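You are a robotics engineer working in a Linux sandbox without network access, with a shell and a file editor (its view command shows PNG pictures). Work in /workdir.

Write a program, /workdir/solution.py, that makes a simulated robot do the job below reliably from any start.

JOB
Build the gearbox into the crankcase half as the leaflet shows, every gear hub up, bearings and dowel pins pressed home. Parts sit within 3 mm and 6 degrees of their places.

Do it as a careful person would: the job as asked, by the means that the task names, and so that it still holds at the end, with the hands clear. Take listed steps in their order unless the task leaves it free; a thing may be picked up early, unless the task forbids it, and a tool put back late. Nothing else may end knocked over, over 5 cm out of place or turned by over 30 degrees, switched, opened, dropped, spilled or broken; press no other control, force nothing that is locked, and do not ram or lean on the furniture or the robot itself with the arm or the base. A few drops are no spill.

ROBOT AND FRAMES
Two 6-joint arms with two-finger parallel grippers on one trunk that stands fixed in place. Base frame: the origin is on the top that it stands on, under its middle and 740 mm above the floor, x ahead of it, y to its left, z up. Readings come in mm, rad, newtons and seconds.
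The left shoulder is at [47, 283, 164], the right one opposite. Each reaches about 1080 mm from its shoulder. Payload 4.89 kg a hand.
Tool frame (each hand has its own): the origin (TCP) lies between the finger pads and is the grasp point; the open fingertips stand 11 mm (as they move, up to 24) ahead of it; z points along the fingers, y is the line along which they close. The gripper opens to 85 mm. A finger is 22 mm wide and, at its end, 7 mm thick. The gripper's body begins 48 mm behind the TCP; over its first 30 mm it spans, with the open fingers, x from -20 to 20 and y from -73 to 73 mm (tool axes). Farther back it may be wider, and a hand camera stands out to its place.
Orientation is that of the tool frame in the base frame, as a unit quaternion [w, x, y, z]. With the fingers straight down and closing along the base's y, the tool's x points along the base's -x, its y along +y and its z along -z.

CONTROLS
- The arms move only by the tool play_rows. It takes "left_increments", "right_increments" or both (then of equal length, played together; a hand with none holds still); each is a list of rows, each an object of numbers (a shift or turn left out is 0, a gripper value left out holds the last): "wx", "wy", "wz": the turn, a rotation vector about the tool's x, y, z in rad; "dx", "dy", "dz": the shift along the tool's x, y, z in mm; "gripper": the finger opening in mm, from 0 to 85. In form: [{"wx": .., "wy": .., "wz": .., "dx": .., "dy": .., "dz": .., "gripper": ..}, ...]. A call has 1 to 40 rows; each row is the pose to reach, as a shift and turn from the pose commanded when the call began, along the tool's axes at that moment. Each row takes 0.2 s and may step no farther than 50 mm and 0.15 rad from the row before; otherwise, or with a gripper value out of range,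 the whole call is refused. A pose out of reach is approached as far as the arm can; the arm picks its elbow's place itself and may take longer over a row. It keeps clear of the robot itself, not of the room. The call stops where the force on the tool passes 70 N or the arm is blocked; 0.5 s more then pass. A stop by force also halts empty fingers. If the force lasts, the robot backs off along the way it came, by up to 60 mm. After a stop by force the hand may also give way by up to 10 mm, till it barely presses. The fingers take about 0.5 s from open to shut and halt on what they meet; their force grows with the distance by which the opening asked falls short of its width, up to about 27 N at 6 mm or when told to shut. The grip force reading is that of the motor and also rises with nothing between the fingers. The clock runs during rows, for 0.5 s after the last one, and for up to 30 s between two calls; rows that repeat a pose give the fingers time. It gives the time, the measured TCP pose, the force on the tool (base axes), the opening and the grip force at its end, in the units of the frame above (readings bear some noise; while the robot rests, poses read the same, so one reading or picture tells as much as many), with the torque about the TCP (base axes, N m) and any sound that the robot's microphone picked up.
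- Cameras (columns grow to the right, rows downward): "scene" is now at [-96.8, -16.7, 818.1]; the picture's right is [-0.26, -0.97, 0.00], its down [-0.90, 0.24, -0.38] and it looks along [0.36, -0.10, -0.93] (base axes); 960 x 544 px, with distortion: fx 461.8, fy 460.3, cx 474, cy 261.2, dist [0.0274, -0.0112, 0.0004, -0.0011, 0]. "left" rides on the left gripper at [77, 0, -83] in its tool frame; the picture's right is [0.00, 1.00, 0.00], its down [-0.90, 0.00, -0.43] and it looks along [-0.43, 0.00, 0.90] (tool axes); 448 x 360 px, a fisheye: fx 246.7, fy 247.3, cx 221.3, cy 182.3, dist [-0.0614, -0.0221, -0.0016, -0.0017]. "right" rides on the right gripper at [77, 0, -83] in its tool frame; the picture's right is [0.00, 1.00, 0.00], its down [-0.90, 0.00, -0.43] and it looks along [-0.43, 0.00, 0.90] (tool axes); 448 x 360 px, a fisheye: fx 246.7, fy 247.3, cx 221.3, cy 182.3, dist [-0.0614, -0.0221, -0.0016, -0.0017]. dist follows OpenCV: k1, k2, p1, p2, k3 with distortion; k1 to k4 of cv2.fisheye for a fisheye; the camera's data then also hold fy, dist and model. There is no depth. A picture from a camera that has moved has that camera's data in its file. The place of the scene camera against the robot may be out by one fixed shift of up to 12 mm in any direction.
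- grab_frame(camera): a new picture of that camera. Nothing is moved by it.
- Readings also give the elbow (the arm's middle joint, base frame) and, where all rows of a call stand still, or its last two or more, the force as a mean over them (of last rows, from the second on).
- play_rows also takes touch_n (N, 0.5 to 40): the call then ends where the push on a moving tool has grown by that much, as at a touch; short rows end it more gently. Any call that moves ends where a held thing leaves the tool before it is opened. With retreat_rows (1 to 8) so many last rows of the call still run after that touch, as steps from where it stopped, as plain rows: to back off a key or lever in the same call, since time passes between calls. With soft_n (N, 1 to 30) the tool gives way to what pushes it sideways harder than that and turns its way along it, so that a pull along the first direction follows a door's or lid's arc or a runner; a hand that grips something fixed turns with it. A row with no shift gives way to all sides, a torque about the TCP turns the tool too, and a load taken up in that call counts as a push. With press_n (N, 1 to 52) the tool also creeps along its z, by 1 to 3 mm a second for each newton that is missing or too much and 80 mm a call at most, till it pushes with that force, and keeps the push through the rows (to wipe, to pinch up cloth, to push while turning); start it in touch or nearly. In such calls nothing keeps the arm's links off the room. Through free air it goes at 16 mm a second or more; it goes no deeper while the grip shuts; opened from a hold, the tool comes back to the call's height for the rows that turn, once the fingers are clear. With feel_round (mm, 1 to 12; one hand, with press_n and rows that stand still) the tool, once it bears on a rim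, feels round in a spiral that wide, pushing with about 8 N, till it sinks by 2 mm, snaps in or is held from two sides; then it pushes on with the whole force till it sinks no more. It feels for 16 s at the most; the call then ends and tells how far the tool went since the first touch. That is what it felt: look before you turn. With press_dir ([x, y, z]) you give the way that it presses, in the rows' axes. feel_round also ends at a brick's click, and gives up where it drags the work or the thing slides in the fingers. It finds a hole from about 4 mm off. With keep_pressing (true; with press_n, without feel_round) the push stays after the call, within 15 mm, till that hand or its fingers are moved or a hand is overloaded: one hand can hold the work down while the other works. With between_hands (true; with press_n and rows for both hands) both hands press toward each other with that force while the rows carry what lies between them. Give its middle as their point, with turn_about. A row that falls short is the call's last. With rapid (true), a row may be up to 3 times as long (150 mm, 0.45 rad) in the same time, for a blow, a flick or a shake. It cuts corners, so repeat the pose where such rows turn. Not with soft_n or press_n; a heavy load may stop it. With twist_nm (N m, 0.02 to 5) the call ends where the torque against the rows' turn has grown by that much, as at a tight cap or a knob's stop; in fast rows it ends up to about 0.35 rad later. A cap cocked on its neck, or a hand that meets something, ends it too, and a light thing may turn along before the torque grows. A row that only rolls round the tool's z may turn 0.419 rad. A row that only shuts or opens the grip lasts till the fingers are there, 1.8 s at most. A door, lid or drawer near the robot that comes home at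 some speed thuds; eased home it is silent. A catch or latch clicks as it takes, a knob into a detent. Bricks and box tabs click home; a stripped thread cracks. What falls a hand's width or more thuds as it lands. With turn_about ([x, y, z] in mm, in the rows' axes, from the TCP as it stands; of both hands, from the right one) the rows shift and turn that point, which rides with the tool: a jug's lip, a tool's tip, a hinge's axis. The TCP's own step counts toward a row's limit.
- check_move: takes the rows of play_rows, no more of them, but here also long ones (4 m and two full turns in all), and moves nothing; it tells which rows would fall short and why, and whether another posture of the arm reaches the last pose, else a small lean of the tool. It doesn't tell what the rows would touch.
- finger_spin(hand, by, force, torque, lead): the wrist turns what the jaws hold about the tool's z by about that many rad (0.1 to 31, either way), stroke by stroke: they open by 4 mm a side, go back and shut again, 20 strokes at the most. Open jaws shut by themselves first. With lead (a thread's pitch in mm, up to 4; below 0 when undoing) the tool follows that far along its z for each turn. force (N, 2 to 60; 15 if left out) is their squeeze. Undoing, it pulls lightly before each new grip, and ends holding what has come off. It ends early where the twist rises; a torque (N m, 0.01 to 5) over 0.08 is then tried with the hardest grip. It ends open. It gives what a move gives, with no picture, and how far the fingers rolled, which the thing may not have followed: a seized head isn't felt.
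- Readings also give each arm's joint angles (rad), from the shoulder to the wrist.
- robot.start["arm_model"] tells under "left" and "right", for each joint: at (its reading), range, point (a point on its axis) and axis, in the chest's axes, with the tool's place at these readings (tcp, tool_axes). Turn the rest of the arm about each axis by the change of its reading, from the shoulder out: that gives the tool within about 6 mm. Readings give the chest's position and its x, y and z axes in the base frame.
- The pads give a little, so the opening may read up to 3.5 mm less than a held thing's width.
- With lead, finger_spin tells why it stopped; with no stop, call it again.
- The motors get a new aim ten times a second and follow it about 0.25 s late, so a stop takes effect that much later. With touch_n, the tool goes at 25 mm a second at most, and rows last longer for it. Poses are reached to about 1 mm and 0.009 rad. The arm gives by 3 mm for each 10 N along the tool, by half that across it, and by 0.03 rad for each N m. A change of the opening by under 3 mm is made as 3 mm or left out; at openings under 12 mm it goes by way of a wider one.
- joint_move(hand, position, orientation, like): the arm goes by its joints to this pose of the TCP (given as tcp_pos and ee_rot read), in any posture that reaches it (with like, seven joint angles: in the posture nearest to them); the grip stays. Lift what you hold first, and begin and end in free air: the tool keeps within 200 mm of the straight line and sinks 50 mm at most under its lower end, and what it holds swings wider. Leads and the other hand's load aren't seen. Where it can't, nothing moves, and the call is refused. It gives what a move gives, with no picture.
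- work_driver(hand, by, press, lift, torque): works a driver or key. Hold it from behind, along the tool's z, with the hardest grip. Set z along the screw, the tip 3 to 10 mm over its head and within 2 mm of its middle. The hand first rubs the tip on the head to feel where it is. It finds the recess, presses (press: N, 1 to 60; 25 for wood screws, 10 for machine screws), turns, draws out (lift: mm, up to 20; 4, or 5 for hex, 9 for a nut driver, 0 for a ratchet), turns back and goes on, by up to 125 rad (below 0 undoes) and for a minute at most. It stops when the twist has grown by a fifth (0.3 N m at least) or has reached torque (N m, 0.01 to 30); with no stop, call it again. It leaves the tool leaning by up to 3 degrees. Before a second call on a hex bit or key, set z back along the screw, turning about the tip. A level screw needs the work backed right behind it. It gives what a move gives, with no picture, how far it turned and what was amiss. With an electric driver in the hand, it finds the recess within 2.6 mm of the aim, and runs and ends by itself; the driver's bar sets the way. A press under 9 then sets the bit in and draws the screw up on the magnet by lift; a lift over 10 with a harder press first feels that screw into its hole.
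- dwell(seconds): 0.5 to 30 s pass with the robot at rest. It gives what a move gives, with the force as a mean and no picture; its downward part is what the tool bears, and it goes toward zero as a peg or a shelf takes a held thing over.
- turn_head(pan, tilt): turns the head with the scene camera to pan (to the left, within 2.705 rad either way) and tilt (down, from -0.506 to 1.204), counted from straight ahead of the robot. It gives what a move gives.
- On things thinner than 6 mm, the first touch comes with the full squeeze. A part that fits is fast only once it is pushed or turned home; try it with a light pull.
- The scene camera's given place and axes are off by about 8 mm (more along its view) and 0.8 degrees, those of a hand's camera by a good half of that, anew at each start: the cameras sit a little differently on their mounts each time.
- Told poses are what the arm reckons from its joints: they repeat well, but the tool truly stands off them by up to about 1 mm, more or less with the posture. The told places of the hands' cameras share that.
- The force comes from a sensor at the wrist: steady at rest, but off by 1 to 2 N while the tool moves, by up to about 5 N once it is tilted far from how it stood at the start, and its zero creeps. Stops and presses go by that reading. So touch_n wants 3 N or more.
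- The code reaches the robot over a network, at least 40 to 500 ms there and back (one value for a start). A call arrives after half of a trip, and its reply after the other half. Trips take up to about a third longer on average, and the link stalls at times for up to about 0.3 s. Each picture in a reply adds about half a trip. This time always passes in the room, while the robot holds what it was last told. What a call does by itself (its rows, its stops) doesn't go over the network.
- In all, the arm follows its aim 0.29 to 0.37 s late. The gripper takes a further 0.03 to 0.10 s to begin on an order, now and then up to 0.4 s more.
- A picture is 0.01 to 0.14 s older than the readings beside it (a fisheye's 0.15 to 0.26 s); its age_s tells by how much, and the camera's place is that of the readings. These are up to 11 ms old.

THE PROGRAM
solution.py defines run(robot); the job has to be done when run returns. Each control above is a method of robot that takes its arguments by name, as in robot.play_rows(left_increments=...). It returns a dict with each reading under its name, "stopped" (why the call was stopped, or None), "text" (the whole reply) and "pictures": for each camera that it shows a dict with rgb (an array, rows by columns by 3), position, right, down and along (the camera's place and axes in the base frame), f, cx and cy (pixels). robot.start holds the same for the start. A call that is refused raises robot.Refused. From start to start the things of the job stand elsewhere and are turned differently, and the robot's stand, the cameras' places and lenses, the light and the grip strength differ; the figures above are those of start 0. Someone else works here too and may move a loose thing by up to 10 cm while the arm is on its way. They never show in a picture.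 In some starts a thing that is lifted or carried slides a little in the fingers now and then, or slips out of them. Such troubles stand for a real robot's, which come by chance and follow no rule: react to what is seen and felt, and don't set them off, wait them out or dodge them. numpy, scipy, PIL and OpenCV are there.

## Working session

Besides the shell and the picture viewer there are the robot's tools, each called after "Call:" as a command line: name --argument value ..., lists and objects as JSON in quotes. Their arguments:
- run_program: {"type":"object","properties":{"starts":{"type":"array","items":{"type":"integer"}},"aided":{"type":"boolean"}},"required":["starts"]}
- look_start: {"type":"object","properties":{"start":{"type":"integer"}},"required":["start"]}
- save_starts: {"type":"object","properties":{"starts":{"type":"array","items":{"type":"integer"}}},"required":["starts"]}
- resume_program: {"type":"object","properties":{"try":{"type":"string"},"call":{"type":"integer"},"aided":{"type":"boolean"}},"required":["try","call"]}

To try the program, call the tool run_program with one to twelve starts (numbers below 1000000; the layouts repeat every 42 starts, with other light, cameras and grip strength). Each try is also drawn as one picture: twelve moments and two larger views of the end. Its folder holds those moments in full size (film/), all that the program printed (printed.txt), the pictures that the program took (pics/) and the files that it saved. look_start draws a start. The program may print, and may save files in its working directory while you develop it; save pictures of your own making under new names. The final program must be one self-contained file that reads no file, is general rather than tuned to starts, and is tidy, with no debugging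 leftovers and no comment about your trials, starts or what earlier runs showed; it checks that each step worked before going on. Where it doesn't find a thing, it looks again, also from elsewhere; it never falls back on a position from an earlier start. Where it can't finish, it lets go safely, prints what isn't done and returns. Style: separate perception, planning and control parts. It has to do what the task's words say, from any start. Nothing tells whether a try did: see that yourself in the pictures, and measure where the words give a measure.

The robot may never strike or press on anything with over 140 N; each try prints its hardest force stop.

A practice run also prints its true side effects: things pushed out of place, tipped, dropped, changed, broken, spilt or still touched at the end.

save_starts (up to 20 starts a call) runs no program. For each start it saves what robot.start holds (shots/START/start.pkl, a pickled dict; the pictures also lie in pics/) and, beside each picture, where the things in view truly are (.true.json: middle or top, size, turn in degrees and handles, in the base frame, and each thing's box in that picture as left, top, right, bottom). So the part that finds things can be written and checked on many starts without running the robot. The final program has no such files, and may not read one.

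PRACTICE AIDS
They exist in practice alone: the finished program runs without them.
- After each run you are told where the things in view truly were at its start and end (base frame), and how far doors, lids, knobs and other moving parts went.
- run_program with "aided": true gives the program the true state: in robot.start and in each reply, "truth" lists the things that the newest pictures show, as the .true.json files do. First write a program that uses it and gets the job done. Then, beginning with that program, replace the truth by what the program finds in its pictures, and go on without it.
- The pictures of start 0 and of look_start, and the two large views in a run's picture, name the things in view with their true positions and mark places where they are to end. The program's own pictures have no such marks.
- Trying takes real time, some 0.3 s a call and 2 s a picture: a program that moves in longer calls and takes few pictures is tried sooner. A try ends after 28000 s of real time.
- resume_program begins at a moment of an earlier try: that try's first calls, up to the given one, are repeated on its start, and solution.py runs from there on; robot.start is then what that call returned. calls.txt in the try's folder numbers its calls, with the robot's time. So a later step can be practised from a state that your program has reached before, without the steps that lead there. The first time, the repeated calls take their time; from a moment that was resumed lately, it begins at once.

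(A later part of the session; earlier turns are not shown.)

```bash
cd /workdir && cat src/a_base.py
```

```text
"""Build the gearbox into the crankcase half, in the order of the leaflet.

Lengths are in mm and angles in rad, in the base frame unless noted.
The file has five parts: models, perception, planning, control and the job itself.
"""
from contextlib import suppress
from dataclasses import dataclass, replace
from functools import cached_property
from itertools import takewhile

import cv2
import numpy as np
from scipy.optimize import least_squares
from scipy.sparse.csgraph import dijkstra
from scipy.spatial.transform import Rotation

# ======================================================================================
# Models: geometry, the parts and the crankcase
# ======================================================================================

HANDS = ("left", "right")
UP = np.array([0.0, 0.0, 1.0])
DOWN = np.diag([-1.0, 1.0, -1.0])       # fingers down, camera toward -x
DEG = np.pi / 180
TURNS = np.arange(0, 360, 10) * DEG


class Trouble(Exception):
    """A step did not work; the text says why."""


class Slipped(Trouble):
    """A part has left the fingers, about at this place."""

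    def __init__(self, kind, place):
        super().__init__(f"the {kind.name} has slipped out")
        self.lost = (kind, place)


class Elsewhere(Trouble):
    """A part does not lie as the plan took it to."""


class Misjudged(Trouble):
    """A part did not feel as it looked."""


class Blocked(Trouble):
    """An arm did not get where it was sent."""


class NoWay(Trouble):
    """There is no route for an arm."""


class Stuck(Trouble):
    """A part is on its shaft or in its hole, but not home."""


def rot(axis, angle):
    """Rotation matrices about a coordinate axis, for any array of angles."""
    angle = np.asarray(angle, float)
    matrix = np.zeros(angle.shape + (3, 3))
    i, j = (axis + 1) % 3, (axis + 2) % 3
    matrix[..., axis, axis] = 1
    matrix[..., i, i] = matrix[..., j, j] = np.cos(angle)
    matrix[..., j, i] = np.sin(angle)
    matrix[..., i, j] = -np.sin(angle)
    return matrix


def to_rotvec(matrix):
    return Rotation.from_matrix(matrix).as_rotvec()


def from_rotvec(vector):
    return Rotation.from_rotvec(vector).as_matrix()


def norm(vector):
    return np.linalg.norm(vector, axis=-1)


def wrap(angle, period=2 * np.pi):
    return (angle + period / 2) % period - period / 2


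def shortfall(gap, wanted):
    return np.maximum(wanted - gap, 0)


def heading(angle):
    """Level unit vectors at these angles."""
    angle = np.asarray(angle, float)
    return np.stack([np.cos(angle), np.sin(angle), 0 * angle], -1)


def at_height(point, z):
    return np.array([point[0], point[1], z], float)


def circle(radius, count=36):
    return radius * heading(np.arange(count) * 2 * np.pi / count)


@dataclass
class Pose:
    """A place and a turn; both may carry leading array dimensions."""
    p: np.ndarray
    R: np.ndarray

    def __matmul__(self, other):
        return Pose(self.p + (self.R @ other.p[..., None])[..., 0], self.R @ other.R)

    def __getitem__(self, index):
        return Pose(self.p[index], self.R[index])

    def inverse(self):
        back = np.swapaxes(self.R, -1, -2)
        return Pose(-(back @ self.p[..., None])[..., 0], back)

    def apply(self, points):
        return np.asarray(points, float) @ self.R.T + self.p

    def moved(self, shift):
        return Pose(self.p + shift, self.R)

    def toward(self, other, share):
        turn = from_rotvec(share * to_rotvec(self.R.T @ other.R))
        return Pose(self.p + share * (other.p - self.p), self.R @ turn)

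    @property
    def yaw(self):
        return np.arctan2(self.R[..., 1, 0], self.R[..., 0, 0])


def level_pose(x, y, yaw=0.0, z=0.0):
    return Pose(np.array([x, y, z], float), rot(2, yaw))


class Grid:
    """A level square raster: columns run along x and rows along y."""

    def __init__(self, middle, half, step, z=0.0):
        self.step, self.z = step, z
        counts = np.ceil(np.broadcast_to(half, 2) / step).astype(int)
        self.origin = np.asarray(middle, float)[:2] - counts * step
        self.shape = (2 * counts[1] + 1, 2 * counts[0] + 1)

    def points(self):
        rows, columns = np.indices(self.shape)
        return np.stack([self.origin[0] + columns * self.step, self.origin[1] + rows * self.step,
                         np.full(self.shape, self.z)], -1)

    def widened(self, cells):
        counts = np.array(self.shape[::-1]) // 2
        return Grid(self.place(*counts), (counts + cells - 0.5) * self.step, self.step, self.z)

    def place(self, column, row):
        return self.origin + np.array([column, row]) * self.step

    def paint(self, shapes, count):
        """Paint (label, outline) pairs one over the other. Returns a soft mask for each of the labels 1 to count."""
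        fine = 3
        image = np.zeros((self.shape[0] * fine, self.shape[1] * fine), np.uint8)
        for label, outline in shapes:
            cells = (outline[:, :2] - self.origin) / self.step * fine + (fine - 1) / 2
            cv2.fillPoly(image, [np.round(cells * 16).astype(np.int32)], label, shift=4)
        return [cv2.resize((image == label).astype(np.float32), self.shape[::-1], interpolation=cv2.INTER_AREA)
                for label in range(1, count + 1)]


# The crankcase's frame lies on the table between the shafts, x toward the drum's socket.
THIN, THICK, RAIL, SOCKET = (0.0, 26.25), (0.0, -26.25), (46.0, 0.0), (75.6, 0.0)
DOWEL_HOLES = ((0.0, 83.2), (0.0, -91.4))
BOLT_HOLES = ((-56.6, -12.92), (-48.52, 43.68), (44.89, 60.08), (92.66, 28.5),
              (100.96, -21.19), (56.76, -57.44), (-43.51, -66.45))
RIM_CIRCLES = ((0.0, 28.5, 51.2), (0.2, -27.7, 58.5), (75.7, 0.0, 33.2))
RIM_Z, RIM_WIDTH, CASE_FLOOR = 48.5, 5.3, 22.0
SHAFT_TOP, SHOULDER, RAIL_TOP, SOCKET_TOP = 108.5, 94.0, 94.0, 35.0
CASE_MIDDLE = (22.0, -4.0, RIM_Z)
BASE_PLATE = ((-42, -110, -10), (70, 104, 16))


def rim_outline(inset=0.0):
    """The rim's outer edge in the crankcase's frame: the hull of three circles."""
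    normals = circle(1.0, 72)[:, :2]
    circles = np.array(RIM_CIRCLES)
    chosen = circles[np.argmax(normals @ circles[:, :2].T + circles[:, 2], axis=1)]
    return chosen[:, :2] + normals * (chosen[:, 2:] - inset)


@dataclass(frozen=True)
class Kind:
    """A sort of part. Its frame lies at its foot, z up its axis, x toward a fork's jaws."""
    name: str
    family: str
    colour: str
    slices: tuple       # (radius, from z, to z) of the round pieces
    bore: float         # radius of the hole along the axis
    grip: float         # width between the pads
    grip_z: float       # height of the fingertips over its foot when it is taken upright
    period: int = 0     # degrees of turn after which it looks the same; 0 if it is round
    jaws: float = 0.0   # inner radius of a fork's jaws

    @property
    def radius(self):
        return max(piece[0] for piece in self.slices)

    @property
    def height(self):
        return max(piece[2] for piece in self.slices)

    @property
    def centre(self):
        return np.array([24.0 if self.jaws else 0.0, 0.0, self.height / 2])

    @property
    def pieces(self):
        """The cylinders that it is about made of, as (x, radius, from z, to z)."""
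        blade = [(x, radius, 0, FORK_BLADE) for x, radius in ((16, 7), (27, 7), (FORK_REACH - 2, self.jaws + 5))]
        return [(0, *piece) for piece in self.slices] + blade * bool(self.jaws)

    def misfit(self, rise):
        """How far from a usual way of lying it is with its axis rising so steeply."""
        rise = np.clip(rise, -1, 1)
        upright = np.arccos(np.abs(rise) if self.family in ("bearing", "dowel") else rise)
        return np.minimum(upright, np.arcsin(np.abs(rise))) if self.family in ("drum", "dowel") else upright

    @property
    def taken_by_hub(self):
        return self.family == "gear" and self.grip_z >= self.slices[0][2]


FORK_REACH, FORK_BLADE = 53.0, 4.0


def blade_outline(kind):
    """The outline of a fork's blade, from its boss round its jaws and back."""
    outer = kind.jaws + 5.3
    arc = lambda size, first, last: size * heading(np.linspace(first, last, 10)) + [FORK_REACH, 0, 0]
    half = np.vstack([np.linspace([0, 6, 0], [30, 6, 0], 10), arc(outer, np.pi - np.arcsin(6 / outer), 80 * DEG),
                      arc(kind.jaws, 80 * DEG, np.pi)])
    return np.vstack([half, half[::-1] * [1, -1, 1]])


def gear(size, colour, diameter):
    hub, bore = (11.0, 7.7) if colour == "black" else (15.0, 10.2)
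    # Fingertips that rest on the face keep a gear from tipping. One with no face to speak of is taken by its teeth.
    grip, grip_z = (2 * hub, 10.0) if diameter > 2 * hub + 10 else (diameter - 2.5, 2.0)
    return Kind(f"{size} {colour} gear", "gear", colour, ((diameter / 2, 0, 10), (hub, 10, 17)), bore, grip, grip_z)


BLACK_GEARS = [gear(size, "black", diameter) for size, diameter in
               (("smallest", 27.5), ("small", 38.0), ("large", 47.0), ("largest", 55.0))]
SILVER_GEARS = [gear(size, "silver", diameter) for size, diameter in
                (("largest", 80.0), ("large", 69.5), ("small", 61.0), ("smallest", 52.5))]
WIDE_FORK = Kind("wide shift fork", "fork", "orange", ((8.7, 0, 16),), 5.3, 17.3, 5.5, 360, 15.9)
NARROW_FORK = Kind("narrow shift fork", "fork", "yellow", ((8.7, 0, 16),), 5.3, 17.3, 5.5, 360, 11.7)
DRUM = Kind("shift drum", "drum", "black", ((6, 0, 12), (16, 12, 64), (13.5, 64, 70)), 0.0, 32.0, 40.0, 60)
SMALL_BEARING = Kind("small ball bearing", "bearing", "orange", ((16, 0, 10),), 6.0, 32.0, 2.5)
LARGE_BEARING = Kind("large ball bearing", "bearing", "blue", ((20, 0, 12),), 8.5, 40.0, 2.5)
DOWEL = Kind("dowel pin", "dowel", "yellow", ((5, 0, 20),), 0.0, 10.0, 13.0)
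BLOCK = Kind("wooden block", "block", "orange", ((22, 0, 14),), 6.0, 34.0, 4.0, 90)
KINDS = BLACK_GEARS + SILVER_GEARS + [WIDE_FORK, NARROW_FORK, DRUM, SMALL_BEARING, LARGE_BEARING, DOWEL, BLOCK]


@dataclass(frozen=True)
class Step:
    """One part's place in the crankcase: heights are those of the part's foot."""
    kind: Kind
    place: tuple
    entry: float        # where it meets its shaft or hole
    seat: float         # where it is home
    toward: tuple = None  # the shaft that a fork's jaws go round

    @property
    def yaw(self):
        return np.arctan2(*np.subtract(self.toward, self.place)[::-1]) if self.toward else 0.0

    @property
    def top(self):
        return self.seat + self.kind.height

    @property
    def pressed(self):
        return self.kind.family in ("bearing", "dowel")


def gear_pair(level):
    return [Step(gears[level], shaft, SHAFT_TOP, 26.0 + 17 * level)
            for gears, shaft in ((BLACK_GEARS, THIN), (SILVER_GEARS, THICK))]


LEAFLET = (gear_pair(0) + gear_pair(1) + [Step(WIDE_FORK, RAIL, RAIL_TOP, 53.0, THICK)]
           + gear_pair(2) + [Step(NARROW_FORK, RAIL, RAIL_TOP, 70.0, THIN)] + gear_pair(3)
           + [Step(DRUM, SOCKET, SOCKET_TOP, 23.0),
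              Step(SMALL_BEARING, THIN, SHAFT_TOP, 95.0), Step(LARGE_BEARING, THICK, SHAFT_TOP, 95.0)]
           + [Step(DOWEL, hole, RIM_Z, 40.0) for hole in DOWEL_HOLES])


@dataclass(eq=False)
class Part:
    """A part as it was found."""
    kind: Kind
    pose: Pose
    score: float = 1.0  # how well it matched
    pixel: float = 0.0  # mm to a pixel where it was seen
    askew: bool = False  # fallen upside down, on edge or onto something

    @property
    def lying(self):
        """Whether it is a drum or dowel on its side."""
        return abs(self.pose.R[2, 2]) < 0.5 and not self.askew

    @property
    def shows_yaw(self):
        return self.lying or self.kind.period > 0

    @property
    def sure(self):
        """Whether it was seen well enough to leave no doubt."""
        least = {"gear": 0.68, "dowel": 0.68, "drum": 0.6}.get(self.kind.family, 0.45)
        return self.pixel < 2.0 and self.score > (0.68 if self.askew else least)

    @property
    def yaw(self):
        """Where a fork's jaws point, or the top of a lying part."""
        return np.arctan2(self.pose.R[1, 2], self.pose.R[0, 2]) if self.lying else self.pose.yaw

    @property
    def middle(self):
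        return self.pose.apply(self.kind.centre)

    @property
    def span(self):
        """About how far it reaches from its middle."""
        return 36.0 if self.kind.jaws or self.kind is DRUM else self.kind.radius

    def columns(self):
        """Upright cylinders (x, y, radius, top) that enclose it."""
        kind = self.kind
        if self.lying:
            count = int(kind.height / kind.radius) + 1
            along = np.linspace(0.6 * kind.radius, kind.height - 0.6 * kind.radius, count)
            return [(*self.pose.apply([0, 0, z])[:2], 1.2 * kind.radius, 2 * kind.radius) for z in along]
        sine, cosine, found = np.hypot(*self.pose.R[:2, 2]), abs(self.pose.R[2, 2]), []
        for along, radius, low, high in kind.pieces:
            (x, y, z), half = self.pose.apply([along, 0, (low + high) / 2]), (high - low) / 2
            found.append((x, y, radius + sine * half, z + sine * radius + cosine * half))
        return found

    def hulls(self, margin=0.0):
        """The corners of its pieces."""
        ring = lambda x, radius, z: self.pose.apply(circle(radius + margin, 16) + [x, 0, z])
        return [np.vstack([ring(x, radius, low - margin), ring(x, radius, high + margin)])
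                for x, radius, low, high in self.kind.pieces]

    def filling(self):
        """Points that fill it."""
        points = np.vstack([Grid(self.kind.centre, 42, 3.0, z).points() for z in np.arange(1, self.kind.height, 2.5)])
        points = self.pose.apply(points)
        return points[self.distance(points) < -0.5]

    @property
    def bottom(self):
        return np.vstack(self.hulls())[:, 2].min()

    def distance(self, points):
        """How far points are outside it."""
        x, y, z = np.moveaxis(self.pose.inverse().apply(points), -1, 0)
        return np.min([prism_distance(np.hypot(x - along, y) - radius, np.maximum(low - z, z - high))
                       for along, radius, low, high in self.kind.pieces], axis=0)


def lying_pose(kind, middle, yaw):
    """A drum or dowel on its side, its axis pointing along yaw."""
    return Pose(at_height(middle, kind.radius) - heading(yaw) * kind.height / 2, rot(2, yaw) @ rot(1, np.pi / 2))
```

```bash
cd /workdir && cat src/f_plan.py
```

```text
# ======================================================================================
# Planning
# ======================================================================================

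LOOK_LIFTS = (75.0, 32.0)       # heights over a grasp from which the hand looks at the part
PINCH_LIFTS = np.array([0, 4, 9, 15, 22, 32, 45, 60, 75, 90.0])     # on the way to a fallen part
DETOUR = 9.0                    # the cost of putting a part down and taking it again
POSTURE_WEIGHTS = np.array([400, 1, 1, 250, 250, 110.0])    # mm of travel that each unit counts as
FOLDED = np.array([0.0, 80.0, 670.0, 0.0, np.pi / 2, 0.0])      # the hand drawn up and in, clear of all else
SLANTS = (0.0, 12.0, 24.0)      # a leaning hand comes straight down, or else from so far behind its grasp
TABLE_GAP = 1.2                 # between the fingertips and the table where a lying part is taken
DOWEL_BITE = 6.5                # so much of a dowel's end lies between the pads at the least


@dataclass
class Move:
    """A part taken by one hand and brought somewhere."""
    hand: str
    grasp: Pose         # the tool where it takes the part
    held: Part          # the part in the tool's frame
    goal: Pose          # the part where it is let go
    cost: float
    fits: bool = True   # into the crankcase, or else onto the table
    slant: float = 0.0  # of the way to the grasp and back
    widths: tuple = ()  # of a fallen part between the pads, and of the open hand

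    def spent(self, failed):
        """Whether this very move has failed before, or two that came from the same side with the same hand."""
        alike = [move for move in failed if move.hand == self.hand and norm(move.grasp.p - self.grasp.p) < 12
                 and move.grasp.R[:, 2] @ self.grasp.R[:, 2] > np.cos(8 * DEG)]
        return len(alike) > 1 or any(move.grasp.R[:, 0] @ self.grasp.R[:, 0] > np.cos(15 * DEG) for move in alike)


def opening_for(part):
    return part.kind.grip + (18 if part.lying else 10)


def hover(tools, lift, slant=0.0):
    """Tool poses raised by lift; on the first part of that way a leaning hand draws back by slant."""
    lift, ahead = np.asarray(lift, float)[..., None], tools.R[..., 2] * [1, 1, 0]
    back = np.interp(lift, (4, LOOK_LIFTS[-1]), (0, slant)) * ahead / np.maximum(norm(ahead), 0.1)[..., None]
    places = tools.p + lift * UP - back
    return Pose(places, np.broadcast_to(tools.R, places.shape + (3,)))


def grasp_poses(part, turns, tilts):
    """Tool poses that take a part between level pads, the hand leaning by tilts about the closing line."""
    kind = part.kind
    R = rot(2, turns) @ rot(1, tilts) @ DOWN
    slope, tip = np.sin(tilts), fingertip(kind.grip)
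    if part.lying:
        # The pads reach as far past the axis as the table allows; leaning, they leave a dowel's far end free.
        spot = part.pose.apply([0, 0, 0.62 * kind.height if kind is DRUM else 0.5 * kind.height])
        depth = np.minimum((kind.radius - TABLE_GAP - 11 * np.abs(slope)) / np.cos(tilts), 11.0)
        half = 3.5 + (kind.height / 2 - 3.5) * np.abs(np.cos(turns - part.yaw))
        ahead = np.maximum(DOWEL_BITE - half - depth / (np.abs(slope) + 1e-9), 0) * (kind is DOWEL)
        spot = spot + R[..., 2] * [1, 1, 0] * (ahead / (np.abs(slope) + 1e-9))[..., None]
        return Pose(spot + R[..., 2] * (depth - tip)[..., None], R)
    shift = np.clip(slope * 24, -6, 6)      # the pads' low corner is brought toward the part's axis
    rise = kind.grip_z + np.abs(slope) * 11 - slope * shift
    end = part.pose.p + rise[..., None] * UP + R[..., 0] * shift[..., None]
    return Pose(end - tip * R[..., 2], R)


def held_as(part, tool):
    """A part in the tool's frame once the jaws have shut on it.

    They centre it and turn a lying part straight, unless they take it by its ends. Round parts count as
    turned with the hand, and a dowel's foot is the end that points away from the hand.
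    """
    kind, pose = part.kind, tool.inverse() @ part.pose
    middle, R, axis = pose.apply(kind.height / 2 * UP), pose.R, pose.R[:, 2]
    if not kind.jaws and abs(axis[1]) < 0.8:
        if part.lying:
            axis = np.sign(axis[0]) * np.array([tool.R[2, 2], 0, -tool.R[2, 0]]) * np.sign(tool.R[2, 2])
        if kind is DOWEL and axis[2] > 1e-6:
            axis = -axis
        R = rot(1, np.arctan2(axis[0], axis[2]))
    return Part(kind, Pose(middle * [1, 0, 1] - kind.height / 2 * R[:, 2], R))


def pinches(part):
    """The ways to pinch a fallen part across a round piece or by its faces: (width, tool poses, their costs)."""
    kind = part.kind
    across = (rot(2, TURNS)[:, None] @ rot(1, TURNS)).reshape(-1, 3, 3)
    along = (rot(2, TURNS)[:, None] @ rot(0, [-np.pi / 2, np.pi / 2])).reshape(-1, 3, 3)
    lines = [(2 * radius, (low + high) / 2, across, 0)
             for radius, low, high in kind.slices if high - low > kind.height / 4]
    lines += [(kind.height, kind.height / 2, along, 0)] + [(10.0, 5.0, along, kind.radius)] * kind.taken_by_hub
    for width, level, attitudes, short in lines:
        R = part.pose.R @ attitudes
        R = R[(R[:, 2, 2] < -0.46) & (np.abs(R[:, 2, 1]) < 0.5)]
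        which, depth, aside = (a.ravel() for a in np.meshgrid(np.arange(len(R)), (3, 7, 11), (-8, 0, 8)))
        R, tip = R[which], fingertip(width)
        shifts = R[..., 2] * (depth - short - tip)[:, None] + R[..., 0] * aside[:, None]
        tools = Pose(part.pose.apply(level * UP) + shifts, R)
        x, y, z = np.moveaxis((part.filling()[::3] - tools.p[:, None]) @ R, -1, 0)
        clean = ~np.any((np.abs(x) < 11.5) & (z < tip + 0.5) & (np.abs(y) > width / 2 + 0.5), axis=1)
        cost = (0.3 * (11 - depth) + 0.2 * np.abs(aside) + 6 * np.abs(R[:, 2, 1]) + 2 * (1 + R[:, 2, 2])
                + 3 * (attitudes is along))
        yield width, tools[clean], cost[clean]


def righted(held, width):
    """How nearly the usual way up a hand can put a held part on the table, and the part's pose then."""
    axis = held.pose.R[:, 2]
    leans = rot(0 if abs(axis[1]) > 0.7 else 1, np.arange(-65, 66, 5) * DEG)
    attitudes = DOWN @ leans
    bottoms = (attitudes[:, 2] @ np.vstack(held.hulls()).T).min(1)
    clear = lowest(hand_and_load(Pose(-bottoms[:, None] * UP, attitudes), width)) > 1.5
    misses = held.kind.misfit(attitudes[:, 2] @ axis) + 0.3 * (1 - leans[:, 2, 2]) + 9 * ~clear
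    best = np.argmin(misses)
    return misses[best], Pose(-bottoms[best] * UP, attitudes[best]) @ held.pose


def tightness(arm, things, wanted=8):
    """The cost of a pose that leaves the arm and the hand these gaps."""
    return 0.3 * shortfall(arm, 15) + 2 * shortfall(arm, 0) + 0.8 * shortfall(things, wanted)


def least_cost(goals):
    return min((cost for found in goals.values() for cost, _ in found), default=0.0)


def travel_between(start, goal):
    return norm((goal - start) * POSTURE_WEIGHTS)


def straight(postures):
    """The legs of a route that goes straight from posture to posture."""
    return [np.linspace(start, end, 40) for start, end in zip(postures, postures[1:])]


class Planner:
    """Chooses hands, grasps, postures and routes in a room."""

    def __init__(self, room):
        self.room = room
        self.hands = []         # those whose cameras are calibrated
        self.shunned = []       # (hand, posture) where an arm was blocked
        self.random = np.random.default_rng(0)
        self.parked = {hand: self.parking_places(hand) for hand in HANDS}

    # ---- postures

    def parking_places(self, hand):
        """The folded arm, swung as far to either side as it can go."""
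        places = [FOLDED]
        for swings in (np.arange(-0.5, -2.6, -0.5), (0.5, 1.0)):
            postures = [np.r_[swing, FOLDED[1:]] for swing in swings]
            places += takewhile(lambda posture: self.room.arm_gap(hand, posture[None])[0] > 0, postures)
        return places

    def column_gaps(self, hand, tools, lifts, width, skip=None, slant=0.0):
        """Room to spare for the arm and for the hand, [lift, tool], as tools rise."""
        raised = hover(tools, np.reshape(lifts, (-1, 1)), slant)
        postures = posture_of(hand, raised)
        arm = self.room.arm_gap(hand, postures)
        things = np.full(arm.shape, -99.0)
        free = arm > -10
        if free.any():
            balls = Body(hand, postures[free]).balls(1)
            beside = [self.room.arms_gap(hand, balls, idle) for idle in self.parked[other(hand)]]
            arm[free] = np.minimum(arm[free], np.max(beside, axis=0))
            things[free] = self.room.hand_gap(raised[free], width, skip=skip)
        return arm, things

    def idle_postures(self, hand, tools, now, start=None):
        """Where the other arm may stand while this hand passes these poses, the handiest first.

        Given the posture that the hand starts from, the straight way there is kept clear too, if that can be.
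        """
        postures = np.array([posture_of(hand, tool) for tool in tools])
        balls = Body(hand, postures).balls(1)
        way = Body(hand, np.linspace(postures[0] if start is None else start, postures[0], 8)).balls(1)
        gap = lambda idle: min(self.room.arms_gap(hand, balls, idle).min(),
                               20 + 0.3 * self.room.arms_gap(hand, way, idle).min() if start is not None else np.inf)
        choices = sorted(self.parked[other(hand)], key=lambda idle: 5 * abs(idle[0] - now[0]) - min(gap(idle), 60))
        return [now] * bool(gap(now) >= min(max(map(gap, choices)) - 1, 30)) + choices[:3]

    def way_up(self, hand, tool, width, held):
        """The lift and the slant by which the tool gets free, as far as the arm can follow."""
        wanted = self.room.safe_height(tool.p) - lowest(hand_and_load(tool, width, held))
        ways = []
        for slant in SLANTS:
            tools = hover(tool, np.linspace(0, max(wanted, 0), 16), slant)
            arm, foot = self.room.arm_gap(hand, posture_of(hand, tools)), foot_gap(hand_and_load(tools, width))
            free = (arm > min(arm[0] - 5, -12)) & (foot > min(foot[0] - 1, 0))
            ways.append((tools.p[np.cumprod(free).sum() - 1, 2] - tool.p[2], slant))
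        return max(ways, key=lambda way: way[0] - 0.01 * way[1])

    # ---- grasps and places

    def grasp_gaps(self, hand, part, tools, slant=0.0, opening=None):
        """Room to spare for the arm and for the open hand on their way down to these poses round a part."""
        lifts = (0.0, 6.0, 18.0, 52.0) + LOOK_LIFTS
        arm, things = self.column_gaps(hand, tools, lifts, opening or opening_for(part) + 2, part, slant)
        return arm.min(0), np.minimum(things[0] + 6 * (things[0] > 0), things[1:].min(0))

    def grasps(self, hand, part, tilts, skews=(0,), slant=0.0):
        """The ways to take a part, cheapest first, as (cost, tilt, tool). Skewed jaws turn a lying part straight."""
        turns = np.r_[skews, np.add(skews, 180)] * DEG if part.lying else TURNS
        turns, tilts = (a.ravel() for a in np.meshgrid(turns, np.array(tilts) * DEG))
        tools = grasp_poses(part, part.yaw + turns, tilts)
        arm, things = self.grasp_gaps(hand, part, tools, slant)
        askew = 15 * np.abs(wrap(turns, np.pi / 2)) * part.lying + 4 * (np.abs(wrap(turns, np.pi)) > 0.01)
        cost = tightness(arm, things) + askew * (part.lying or bool(part.kind.jaws)) + 0.1 * slant
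        return [(cost[i], tilts[i], tools[i]) for i in np.argsort(cost) if arm[i] > -8 and things[i] > 0.5]

    def fittings(self, hand, step, held):
        """The ways to fit a held part, cheapest first, as (cost, pose of the part where it is let go)."""
        kind = step.kind
        seats = self.room.seat(step, turn=[0.0] if kind.jaws else TURNS)
        tools = seats @ held.pose.inverse()
        travel = step.entry - step.seat
        lifts = np.r_[np.linspace(0, travel, 9), travel + 14, SHAFT_TOP + 12 - step.seat]
        arm, things = np.min([self.column_gaps(hand, tools, lifts, kind.grip + spare) for spare in (0, 8)], axis=0)
        things = np.minimum.accumulate(things[::-1])[::-1]
        level = np.argmax(things > 1.0, axis=0)
        each = np.arange(len(level))
        drop, things, arm = lifts[level], things[level, each], arm.min(0)
        cost = tightness(arm, things, 5) + 0.4 * drop
        allowed = {"gear": min(35, max(travel - 30, 0)), "dowel": 4.3}.get(kind.family, 0)
        return [(cost[i], seats[i].moved(drop[i] * UP)) for i in np.argsort(cost)
                if arm[i] > -8 and things[i] > 1.0 and drop[i] <= allowed]

    def standings(self, hand, part, held):
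        """A way to stand a lying part up on the table, to be taken again from above, as (cost, pose of the part)."""
        for spot in self.open_spots(part)[:4]:
            for goal in self.set_downs(hand, part, held, level_pose(0, 0), spot):
                return [(DETOUR, goal)]
        return []

    def direct_moves(self, part, step, goals):
        """Moves that fit the part or stand it up, cheapest first. The goals of each hold are kept for further calls."""
        moves = []
        best_tilt = (50 if part.kind is DOWEL else 45) * part.lying
        for hand in self.hands:
            for cost, tilt, tool in self.grasps(hand, part, (-55, -45, -35, 35, 45, 55) if part.lying else (0,)):
                held = held_as(part, tool)
                if held.pose.R[2, 2] > -0.5:
                    continue
                for fits in (True, False)[:1 + part.lying]:
                    hold = (hand, fits, *held.pose.R.round(2).ravel() + 0.0)
                    if hold not in goals:
                        goals[hold] = self.fittings(hand, step, held)[:1] if fits else self.standings(hand, part, held)
                    moves += [Move(hand, tool, held, goal, cost + more + 0.2 * abs(abs(tilt) / DEG - best_tilt), fits)
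                              for more, goal in goals[hold]]
        return sorted(moves, key=lambda move: move.cost)

    def open_spots(self, part):
        """Free places on the table for a part, the handiest first."""
        room = self.room
        x, y = np.meshgrid(np.arange(-140, 200, 20.0), np.arange(-420, 460, 20.0))
        spots = room.case.apply(np.c_[x.ravel(), y.ravel(), np.zeros(x.size)])
        free = np.min([room.bare_round(spots, part), room.leaflet_distance(spots) - 30,
                       norm(spots - room.case.apply([20, 0, 0])) - 120], axis=0)
        bases = np.array([norm(spots - at_height(SHOULDER_AT @ flip, 0)) for flip in (np.eye(3), MIRROR)])
        cost = (shortfall(free - part.span, 55) + 0.5 * shortfall(bases.min(0), 330) + shortfall(norm(spots), 190)
                + 0.03 * norm(spots - part.middle))
        chosen = []
        for i in np.argsort(cost):
            if free[i] - part.span > 15 and all(norm(spots[i] - spot) > 70 for spot in chosen):
                chosen.append(spots[i])
        return chosen[:8]

    def set_downs(self, hand, part, held, resting, spot, opening=None):
        """Poses in which a held part can be put on a spot, the same way up as in a resting pose; roomiest first."""
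< truncated lines 271-272 >
...ight(Part(part.kind, resting).middle, 0)
        goals = Pose(spot + turned @ offset, turned @ resting.R)
        arm, things = self.grasp_gaps(hand, part, goals @ held.pose.inverse(), SLANTS[-1] * held.askew, opening)
        return [goals[i] for i in np.argsort(-np.minimum(arm, 40)) if arm[i] > 2 and things[i] > 3]

    def shifting_move(self, part, step, goals, failed):
        """The cheapest move that brings an awkward part to a spot from where it is handy to fit, if there is one."""
        skews = (-30, -20, -10, 0, 10, 20, 30, 80, 90, 100) if part.kind is DOWEL else (0,)
        grasps = sorted(((cost + 0.3 * abs(tilt) / DEG, hand, tool, slant) for hand in self.hands for slant in SLANTS
                         for cost, tilt, tool in self.grasps(hand, part, range(-60, 61, 10), skews, slant)),
                        key=lambda grasp: grasp[0])
        spots, verdicts, tried = self.open_spots(part), {}, list(failed)

        def handy(number, goal):
            turn = round(Part(part.kind, goal).yaw / (20 * DEG)) if part.lying or part.kind.jaws else 0
            if (number, turn) not in verdicts:
                pose, part.pose = part.pose, goal
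                moves = self.direct_moves(part, step, goals)
                part.pose = pose
                verdicts[number, turn] = bool(moves) and moves[0].cost < least_cost(goals) + DETOUR / 2
            return verdicts[number, turn]

        for cost, hand, tool, slant in grasps:
            held = held_as(part, tool)
            move = Move(hand, tool, held, None, cost + DETOUR, False, slant)
            if len(tried) < 30 and not move.spent(tried):
                tried.append(move)
                for number, spot in enumerate(spots):
                    for goal in self.set_downs(hand, part, held, tool @ held.pose, spot):
                        if handy(number, goal):
                            return replace(move, goal=goal)
        return None

    def pinching_moves(self, part, spare):
        """Ways to pinch a fallen part with the hand open so much wider, as yet for any hand and spot."""
        moves = []
        for width, tools, costs in pinches(part):
            opening = min(width + spare, 85.0)
            gaps = self.room.hand_gap(tools, opening, skip=part) if len(costs) else costs
            for i in np.flatnonzero(gaps > -1):
                held = Part(part.kind, tools[i].inverse() @ part.pose, askew=True)
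                miss, goal = righted(held, opening)
                cost = costs[i] + shortfall(gaps[i], 4) + 0.2 * shortfall(8, miss / DEG) - 0.3 * (opening - width)
                moves.append(Move(None, tools[i], held, goal, cost + 3 * DETOUR, False, 0.0, (width, opening)))
        return moves

    def righting_move(self, part, failed):
        """The best move that brings a fallen part to a free spot, as nearly the right way up as can be; or None."""
        moves = sorted(self.pinching_moves(part, 14) + self.pinching_moves(part, 6), key=lambda move: move.cost)
        spots = self.open_spots(part)[:4]
        for move in moves[:600]:
            opening = move.widths[1]
            for slant in SLANTS:
                tools = hover(move.grasp, PINCH_LIFTS, slant)
                centres, radii = hand_and_load(tools, opening)
                beside = self.room.hand_gap(tools, opening, skip=part)
                if min((part.distance(centres) - radii).min(), beside.min()) < -1:
                    continue
                for hand in self.hands:
                    move = replace(move, hand=hand, slant=slant)
                    arm, _ = self.column_gaps(hand, move.grasp[None], PINCH_LIFTS[::2], opening, part, slant)
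                    for spot in spots * bool(arm.min() > -3 and not move.spent(failed)):
                        for goal in self.set_downs(hand, part, move.held, move.goal, spot, opening):
                            return replace(move, goal=goal)
        return None

    def best_move(self, part, step, failed):
        """The best move with this part for a step, given those that have failed; None if there is none."""
        if part.askew:
            return self.righting_move(part, failed)
        goals = {}
        moves = [move for move in self.direct_moves(part, step, goals) if not move.spent(failed)]
        if part.lying and sum(move.fits for move in failed) > 1:       # slanted holds have had their chances
            moves = [move for move in moves if not move.fits] or moves
        if not moves or moves[0].cost > least_cost(goals) + DETOUR:
            shift = self.shifting_move(part, step, goals, failed)
            if shift and (not moves or moves[0].cost > least_cost(goals) + shift.cost):
                return shift
        return moves[0] if moves else self.righting_move(part, failed)

    def presses(self, step, width, hand, now):
        """Hands and upright tool poses with the fingertips on top of a fitted part; those near this pose come first."""
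        top = self.room.seat(step, step.top + fingertip(width)).p
        tools = Pose(np.array([top] * len(TURNS)), rot(2, TURNS + (now @ Pose(0 * UP, DOWN)).yaw) @ DOWN)
        found = []
        for each in self.hands:
            arm, things = self.column_gaps(each, tools, (1.5, 15.0, 40.0), width)
            arm, things = arm.min(0), things.min(0)
            cost = tightness(arm, things, 4) + 3 * np.abs(wrap(TURNS)) + 5 * (TURNS > 0) + 20 * (each != hand)
            found += [(cost[i], each, tools[i]) for i in np.flatnonzero((arm > -8) & (things > 0.5))]
        return [choice[1:] for choice in sorted(found, key=lambda choice: choice[0])]

    # ---- views

    def views(self, hand, target, distances, tilts):
        """Tool poses from which the hand's camera looks down at a point."""
        turns, tilts, distances = (a.ravel() for a in np.meshgrid(TURNS, np.array(tilts) * DEG, distances))
        R = rot(2, turns) @ rot(1, tilts) @ DOWN
        along = R @ CAMERA_IN_TOOL.R[:, 2]
        tools = Pose(target - along * distances[:, None] - R @ CAMERA_IN_TOOL.p, R)
        arm, things = self.column_gaps(hand, tools, (0.0,), 85.0)
        high = lowest(hand_and_load(tools, 85.0)) > TRAVEL_FLOOR
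        return [tools[i] for i in np.flatnonzero((arm[0] > 2) & (things[0] > 22) & high & (along[:, 2] < -0.65))]

    def views_of_table(self, target, postures):
        """Hands and tool poses with a free line of sight to a spot on the table, the best first."""
        found = []
        for hand in self.hands:
            for tool in self.views(hand, target, np.array([235.0, 320.0]), range(-60, 61, 15)):
                eye, posture = (tool @ CAMERA_IN_TOOL).p, posture_of(hand, tool)
                sight = (np.linspace(eye, target, 9)[2:-1], np.full(6, 12.0))
                fixed = min(capsule_gap(sight, list(MAST) + Body(hand, posture).links[:5]),
                            self.room.arms_gap(hand, sight, None), box_distance(sight[0], *MAST_PLATE).min() - 12,
                            self.room.leaflet_distance(sight[0]).min() - 12)
                cost = (shortfall(fixed, 30) * 8 + norm(eye - target) + norm(eye[:2] - target[:2])
                        + 0.05 * travel_between(postures[hand], posture))
                found.append((cost, hand, tool))
        return [choice[1:] for choice in sorted(found, key=lambda choice: choice[0])]

    def inspection(self, target):
        """The hand that can look at a point from the most varied sides, and its views."""
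        spread = lambda tools: norm(np.std([(tool @ CAMERA_IN_TOOL).p[:2] for tool in tools], axis=0)) if tools else 0
        return max(((hand, self.views_round(hand, target, 4)) for hand in self.hands), key=lambda way: spread(way[1]))

    def views_round(self, hand, target, count):
        """Views of a point with the fingers as upright as may be, spread over the wrist's range."""
        for tilts, distances in (((0,), (205, 250)), ((-15, 0, 15), (205, 250)), (range(-60, 61, 15), (230, 300))):
            tools = self.views(hand, target, np.array(distances, float), tilts)
            turns = np.array([posture_of(hand, tool)[5] for tool in tools])
            if len(tools) >= count and np.ptp(turns) > 2.5:
                break
        if not tools:
            return []
        spread = min(np.ptp(turns), 2 * np.pi * (count - 1) / count)
        wanted = (turns.min() + turns.max()) / 2 + np.linspace(-spread / 2, spread / 2, count)
        heights = np.array([tool.p[2] for tool in tools])
        return [tools[np.argmin(np.abs(turns - turn) + 0.002 * (-1) ** k * heights)] for k, turn in enumerate(wanted)]

    # ---- routes

    def free_space(self, hand, ends, idle, width, held, floor):
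        """A test of which postures are free on a way between two ends. Raises NoWay if the goal is not."""
        def gaps(postures):
            tools = Body(hand, postures).tool
            arm = np.min([self.room.arm_gap(hand, postures, idle)]
                         + [travel_between(postures, bad) - 50 for each, bad in self.shunned if each == hand], axis=0)
            return np.stack([arm, self.room.hand_gap(tools, width, held) - 12,
                             lowest(hand_and_load(tools, width, held)) - floor], -1)

        def free(postures):
            # Close to an end the arm may be as tight as it is there.
            near = np.clip(1.5 - travel_between(postures[:, None], ends) / 100, 0, 1)
            return np.all(gaps(postures) + (near[..., None] * owed).max(1) >= 0, axis=-1)

        owed = np.clip(1.0 - gaps(ends), 0, 200)
        if owed[1, 0] > 13:
            raise NoWay(f"the {hand} arm has no room there")
        return free

    def carrying_route(self, hand, start, goal, idle, width, held):
        """A route on which a load stays low, over bare table, and rises only close to its goal; or None."""
        room = self.room
        free = self.free_space(hand, np.array([start, goal]), idle, width, held, CARRY_FLOOR - 5)
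        height = lambda tools: lowest(hand_and_load(tools, width, held))
        load = lambda tools: (tools.p + tools.R @ held.middle) * [1, 1, 0]
        risk = lambda spots, spread: np.exp(-np.maximum(room.bare_round(spots) - held.span, 0) / spread)
        first, last = Body(hand, start).tool, Body(hand, goal).tool
        if height(first) > TRAVEL_FLOOR or not any(each.kind is DRUM for each in [held, *room.loose, *room.built]):
            return None

        # Gates are spots round the goal where the load may rise.
        rise = (height(last) - CARRY_FLOOR) * (height(last) > CARRY_FLOOR + 10)
        offsets = np.vstack([circle(distance, 18) for distance in range(40, 240, 15)]) if rise else np.zeros((1, 3))
        high = Pose(last.p + offsets, np.array([last.R] * len(offsets)))
        tops, gates = posture_of(hand, high), posture_of(hand, high.moved(-rise * UP))
        usable = np.flatnonzero(free(tops) & free(gates))
        spots = load(high)[usable]
        crossing = (risk(np.linspace(spots, load(last), 12), 20).mean(0) + 0.1) * norm(offsets[usable])

        # Curves lead from the start to each gate, bent to either side.
        shares = np.linspace(0, 1, 24)
        bends = np.array([(a * (1 - shares) + b * shares) * np.sin(np.pi * shares)
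                          for a in range(-150, 151, 50) for b in range(-150, 151, 50)])[..., None]
        chords = (spots - load(first))[:, None, None]
        curves = load(first) + shares[:, None] * chords + bends * np.cross(UP, chords) / (norm(chords)[..., None] + 20)
        costs = ((risk(curves[:, :, 1:], 10) + 0.15) * norm(np.diff(curves, axis=2))).sum(2)
        costs += (2 * crossing + 0.5 * rise * risk(spots, 25))[:, None]
        heights = np.interp(shares, (0, 0.2, 1), (height(first), CARRY_FLOOR, height(last) - rise))
        for _ in range(40 if len(usable) else 0):
            gate, bend = np.unravel_index(np.argmin(costs), costs.shape)
            tools = Body(hand, np.linspace(start, gates[usable[gate]], len(shares))).tool
            shifts = curves[gate, bend] - load(tools) + (heights - height(tools))[:, None] * UP
            low = posture_of(hand, tools.moved(shifts))
            ending = straight([low[-1], tops[usable[gate]], goal]) if rise else []
            bad = ~free(low) | (np.abs(np.diff(joints_of(low), axis=0, append=joints_of(low[-1:]))).max(1) > 0.5)
            if bad.any():
                costs += 100 * (norm(curves[:, :, 1:-1, None] - curves[gate, bend, bad]) < 20).any((2, 3))
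                costs[gate, bend] = np.inf
            elif all(free(leg[::2]).all() for leg in ending):
                return [low] + ending
            else:
                costs[gate] = np.inf
        return None

    def route(self, hand, start, goal, idle, width, held=None):
        """The legs of a way from start to goal, each a close row of postures. Raises NoWay if there is none."""
        legs = held and self.carrying_route(hand, start, goal, idle, width, held)
        if legs:
            return legs
        ends = np.array([start, goal])
        free = self.free_space(hand, ends, idle, width, held, TRAVEL_FLOOR)
        passable = lambda a, b: free(np.linspace(a, b, int(travel_between(a, b) / 10) + 2)).all()
        if passable(start, goal):
            return straight(ends)
        for wildness in (0.0, 1.0, 2.0):
            nodes = self.waypoints(start, goal, wildness, held is not None)
            nodes = np.vstack([ends, nodes[free(nodes)]])
            lengths = travel_between(nodes[:, None], nodes) + 40
            sound = set()
            for _ in range(250):
                before = dijkstra(lengths, indices=1, return_predecessors=True)[1]
                if before[0] < 0:
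                    break
                path = [0]
                while path[-1] != 1:
                    path.append(before[path[-1]])
                for edge in set(zip(path, path[1:])) - sound:
                    if passable(*nodes[list(edge)]):
                        sound.add(edge)
                    else:
                        lengths[edge] = lengths[edge[::-1]] = 0
                if sound.issuperset(zip(path, path[1:])):
                    return straight(nodes[path])
        raise NoWay(f"the {hand} arm has no way there")

    def waypoints(self, start, goal, wildness, holding):
        """Postures to go by: above and beside the straight way, and scattered more widely if asked."""
        nodes = []
        for share, turned in ((0, 0), (0, 1), (0.5, 0.5), (1, 0), (1, 1)):
            base = start + (goal - start) * [share, share, share, turned, turned, turned]
            nodes += [base + [0, out, up, 0, 0, 0] for out in (-120, 0, 120) for up in (0, 50, 120, 220, 350)]
        nodes = np.array(nodes)
        spread = wildness * np.array([0.3, 90, 60, 0.1 if holding else 0.25, 0.1 if holding else 0.25, 0.5])
        return np.vstack([nodes, nodes + self.random.normal(size=nodes.shape) * spread]) if wildness else nodes
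```

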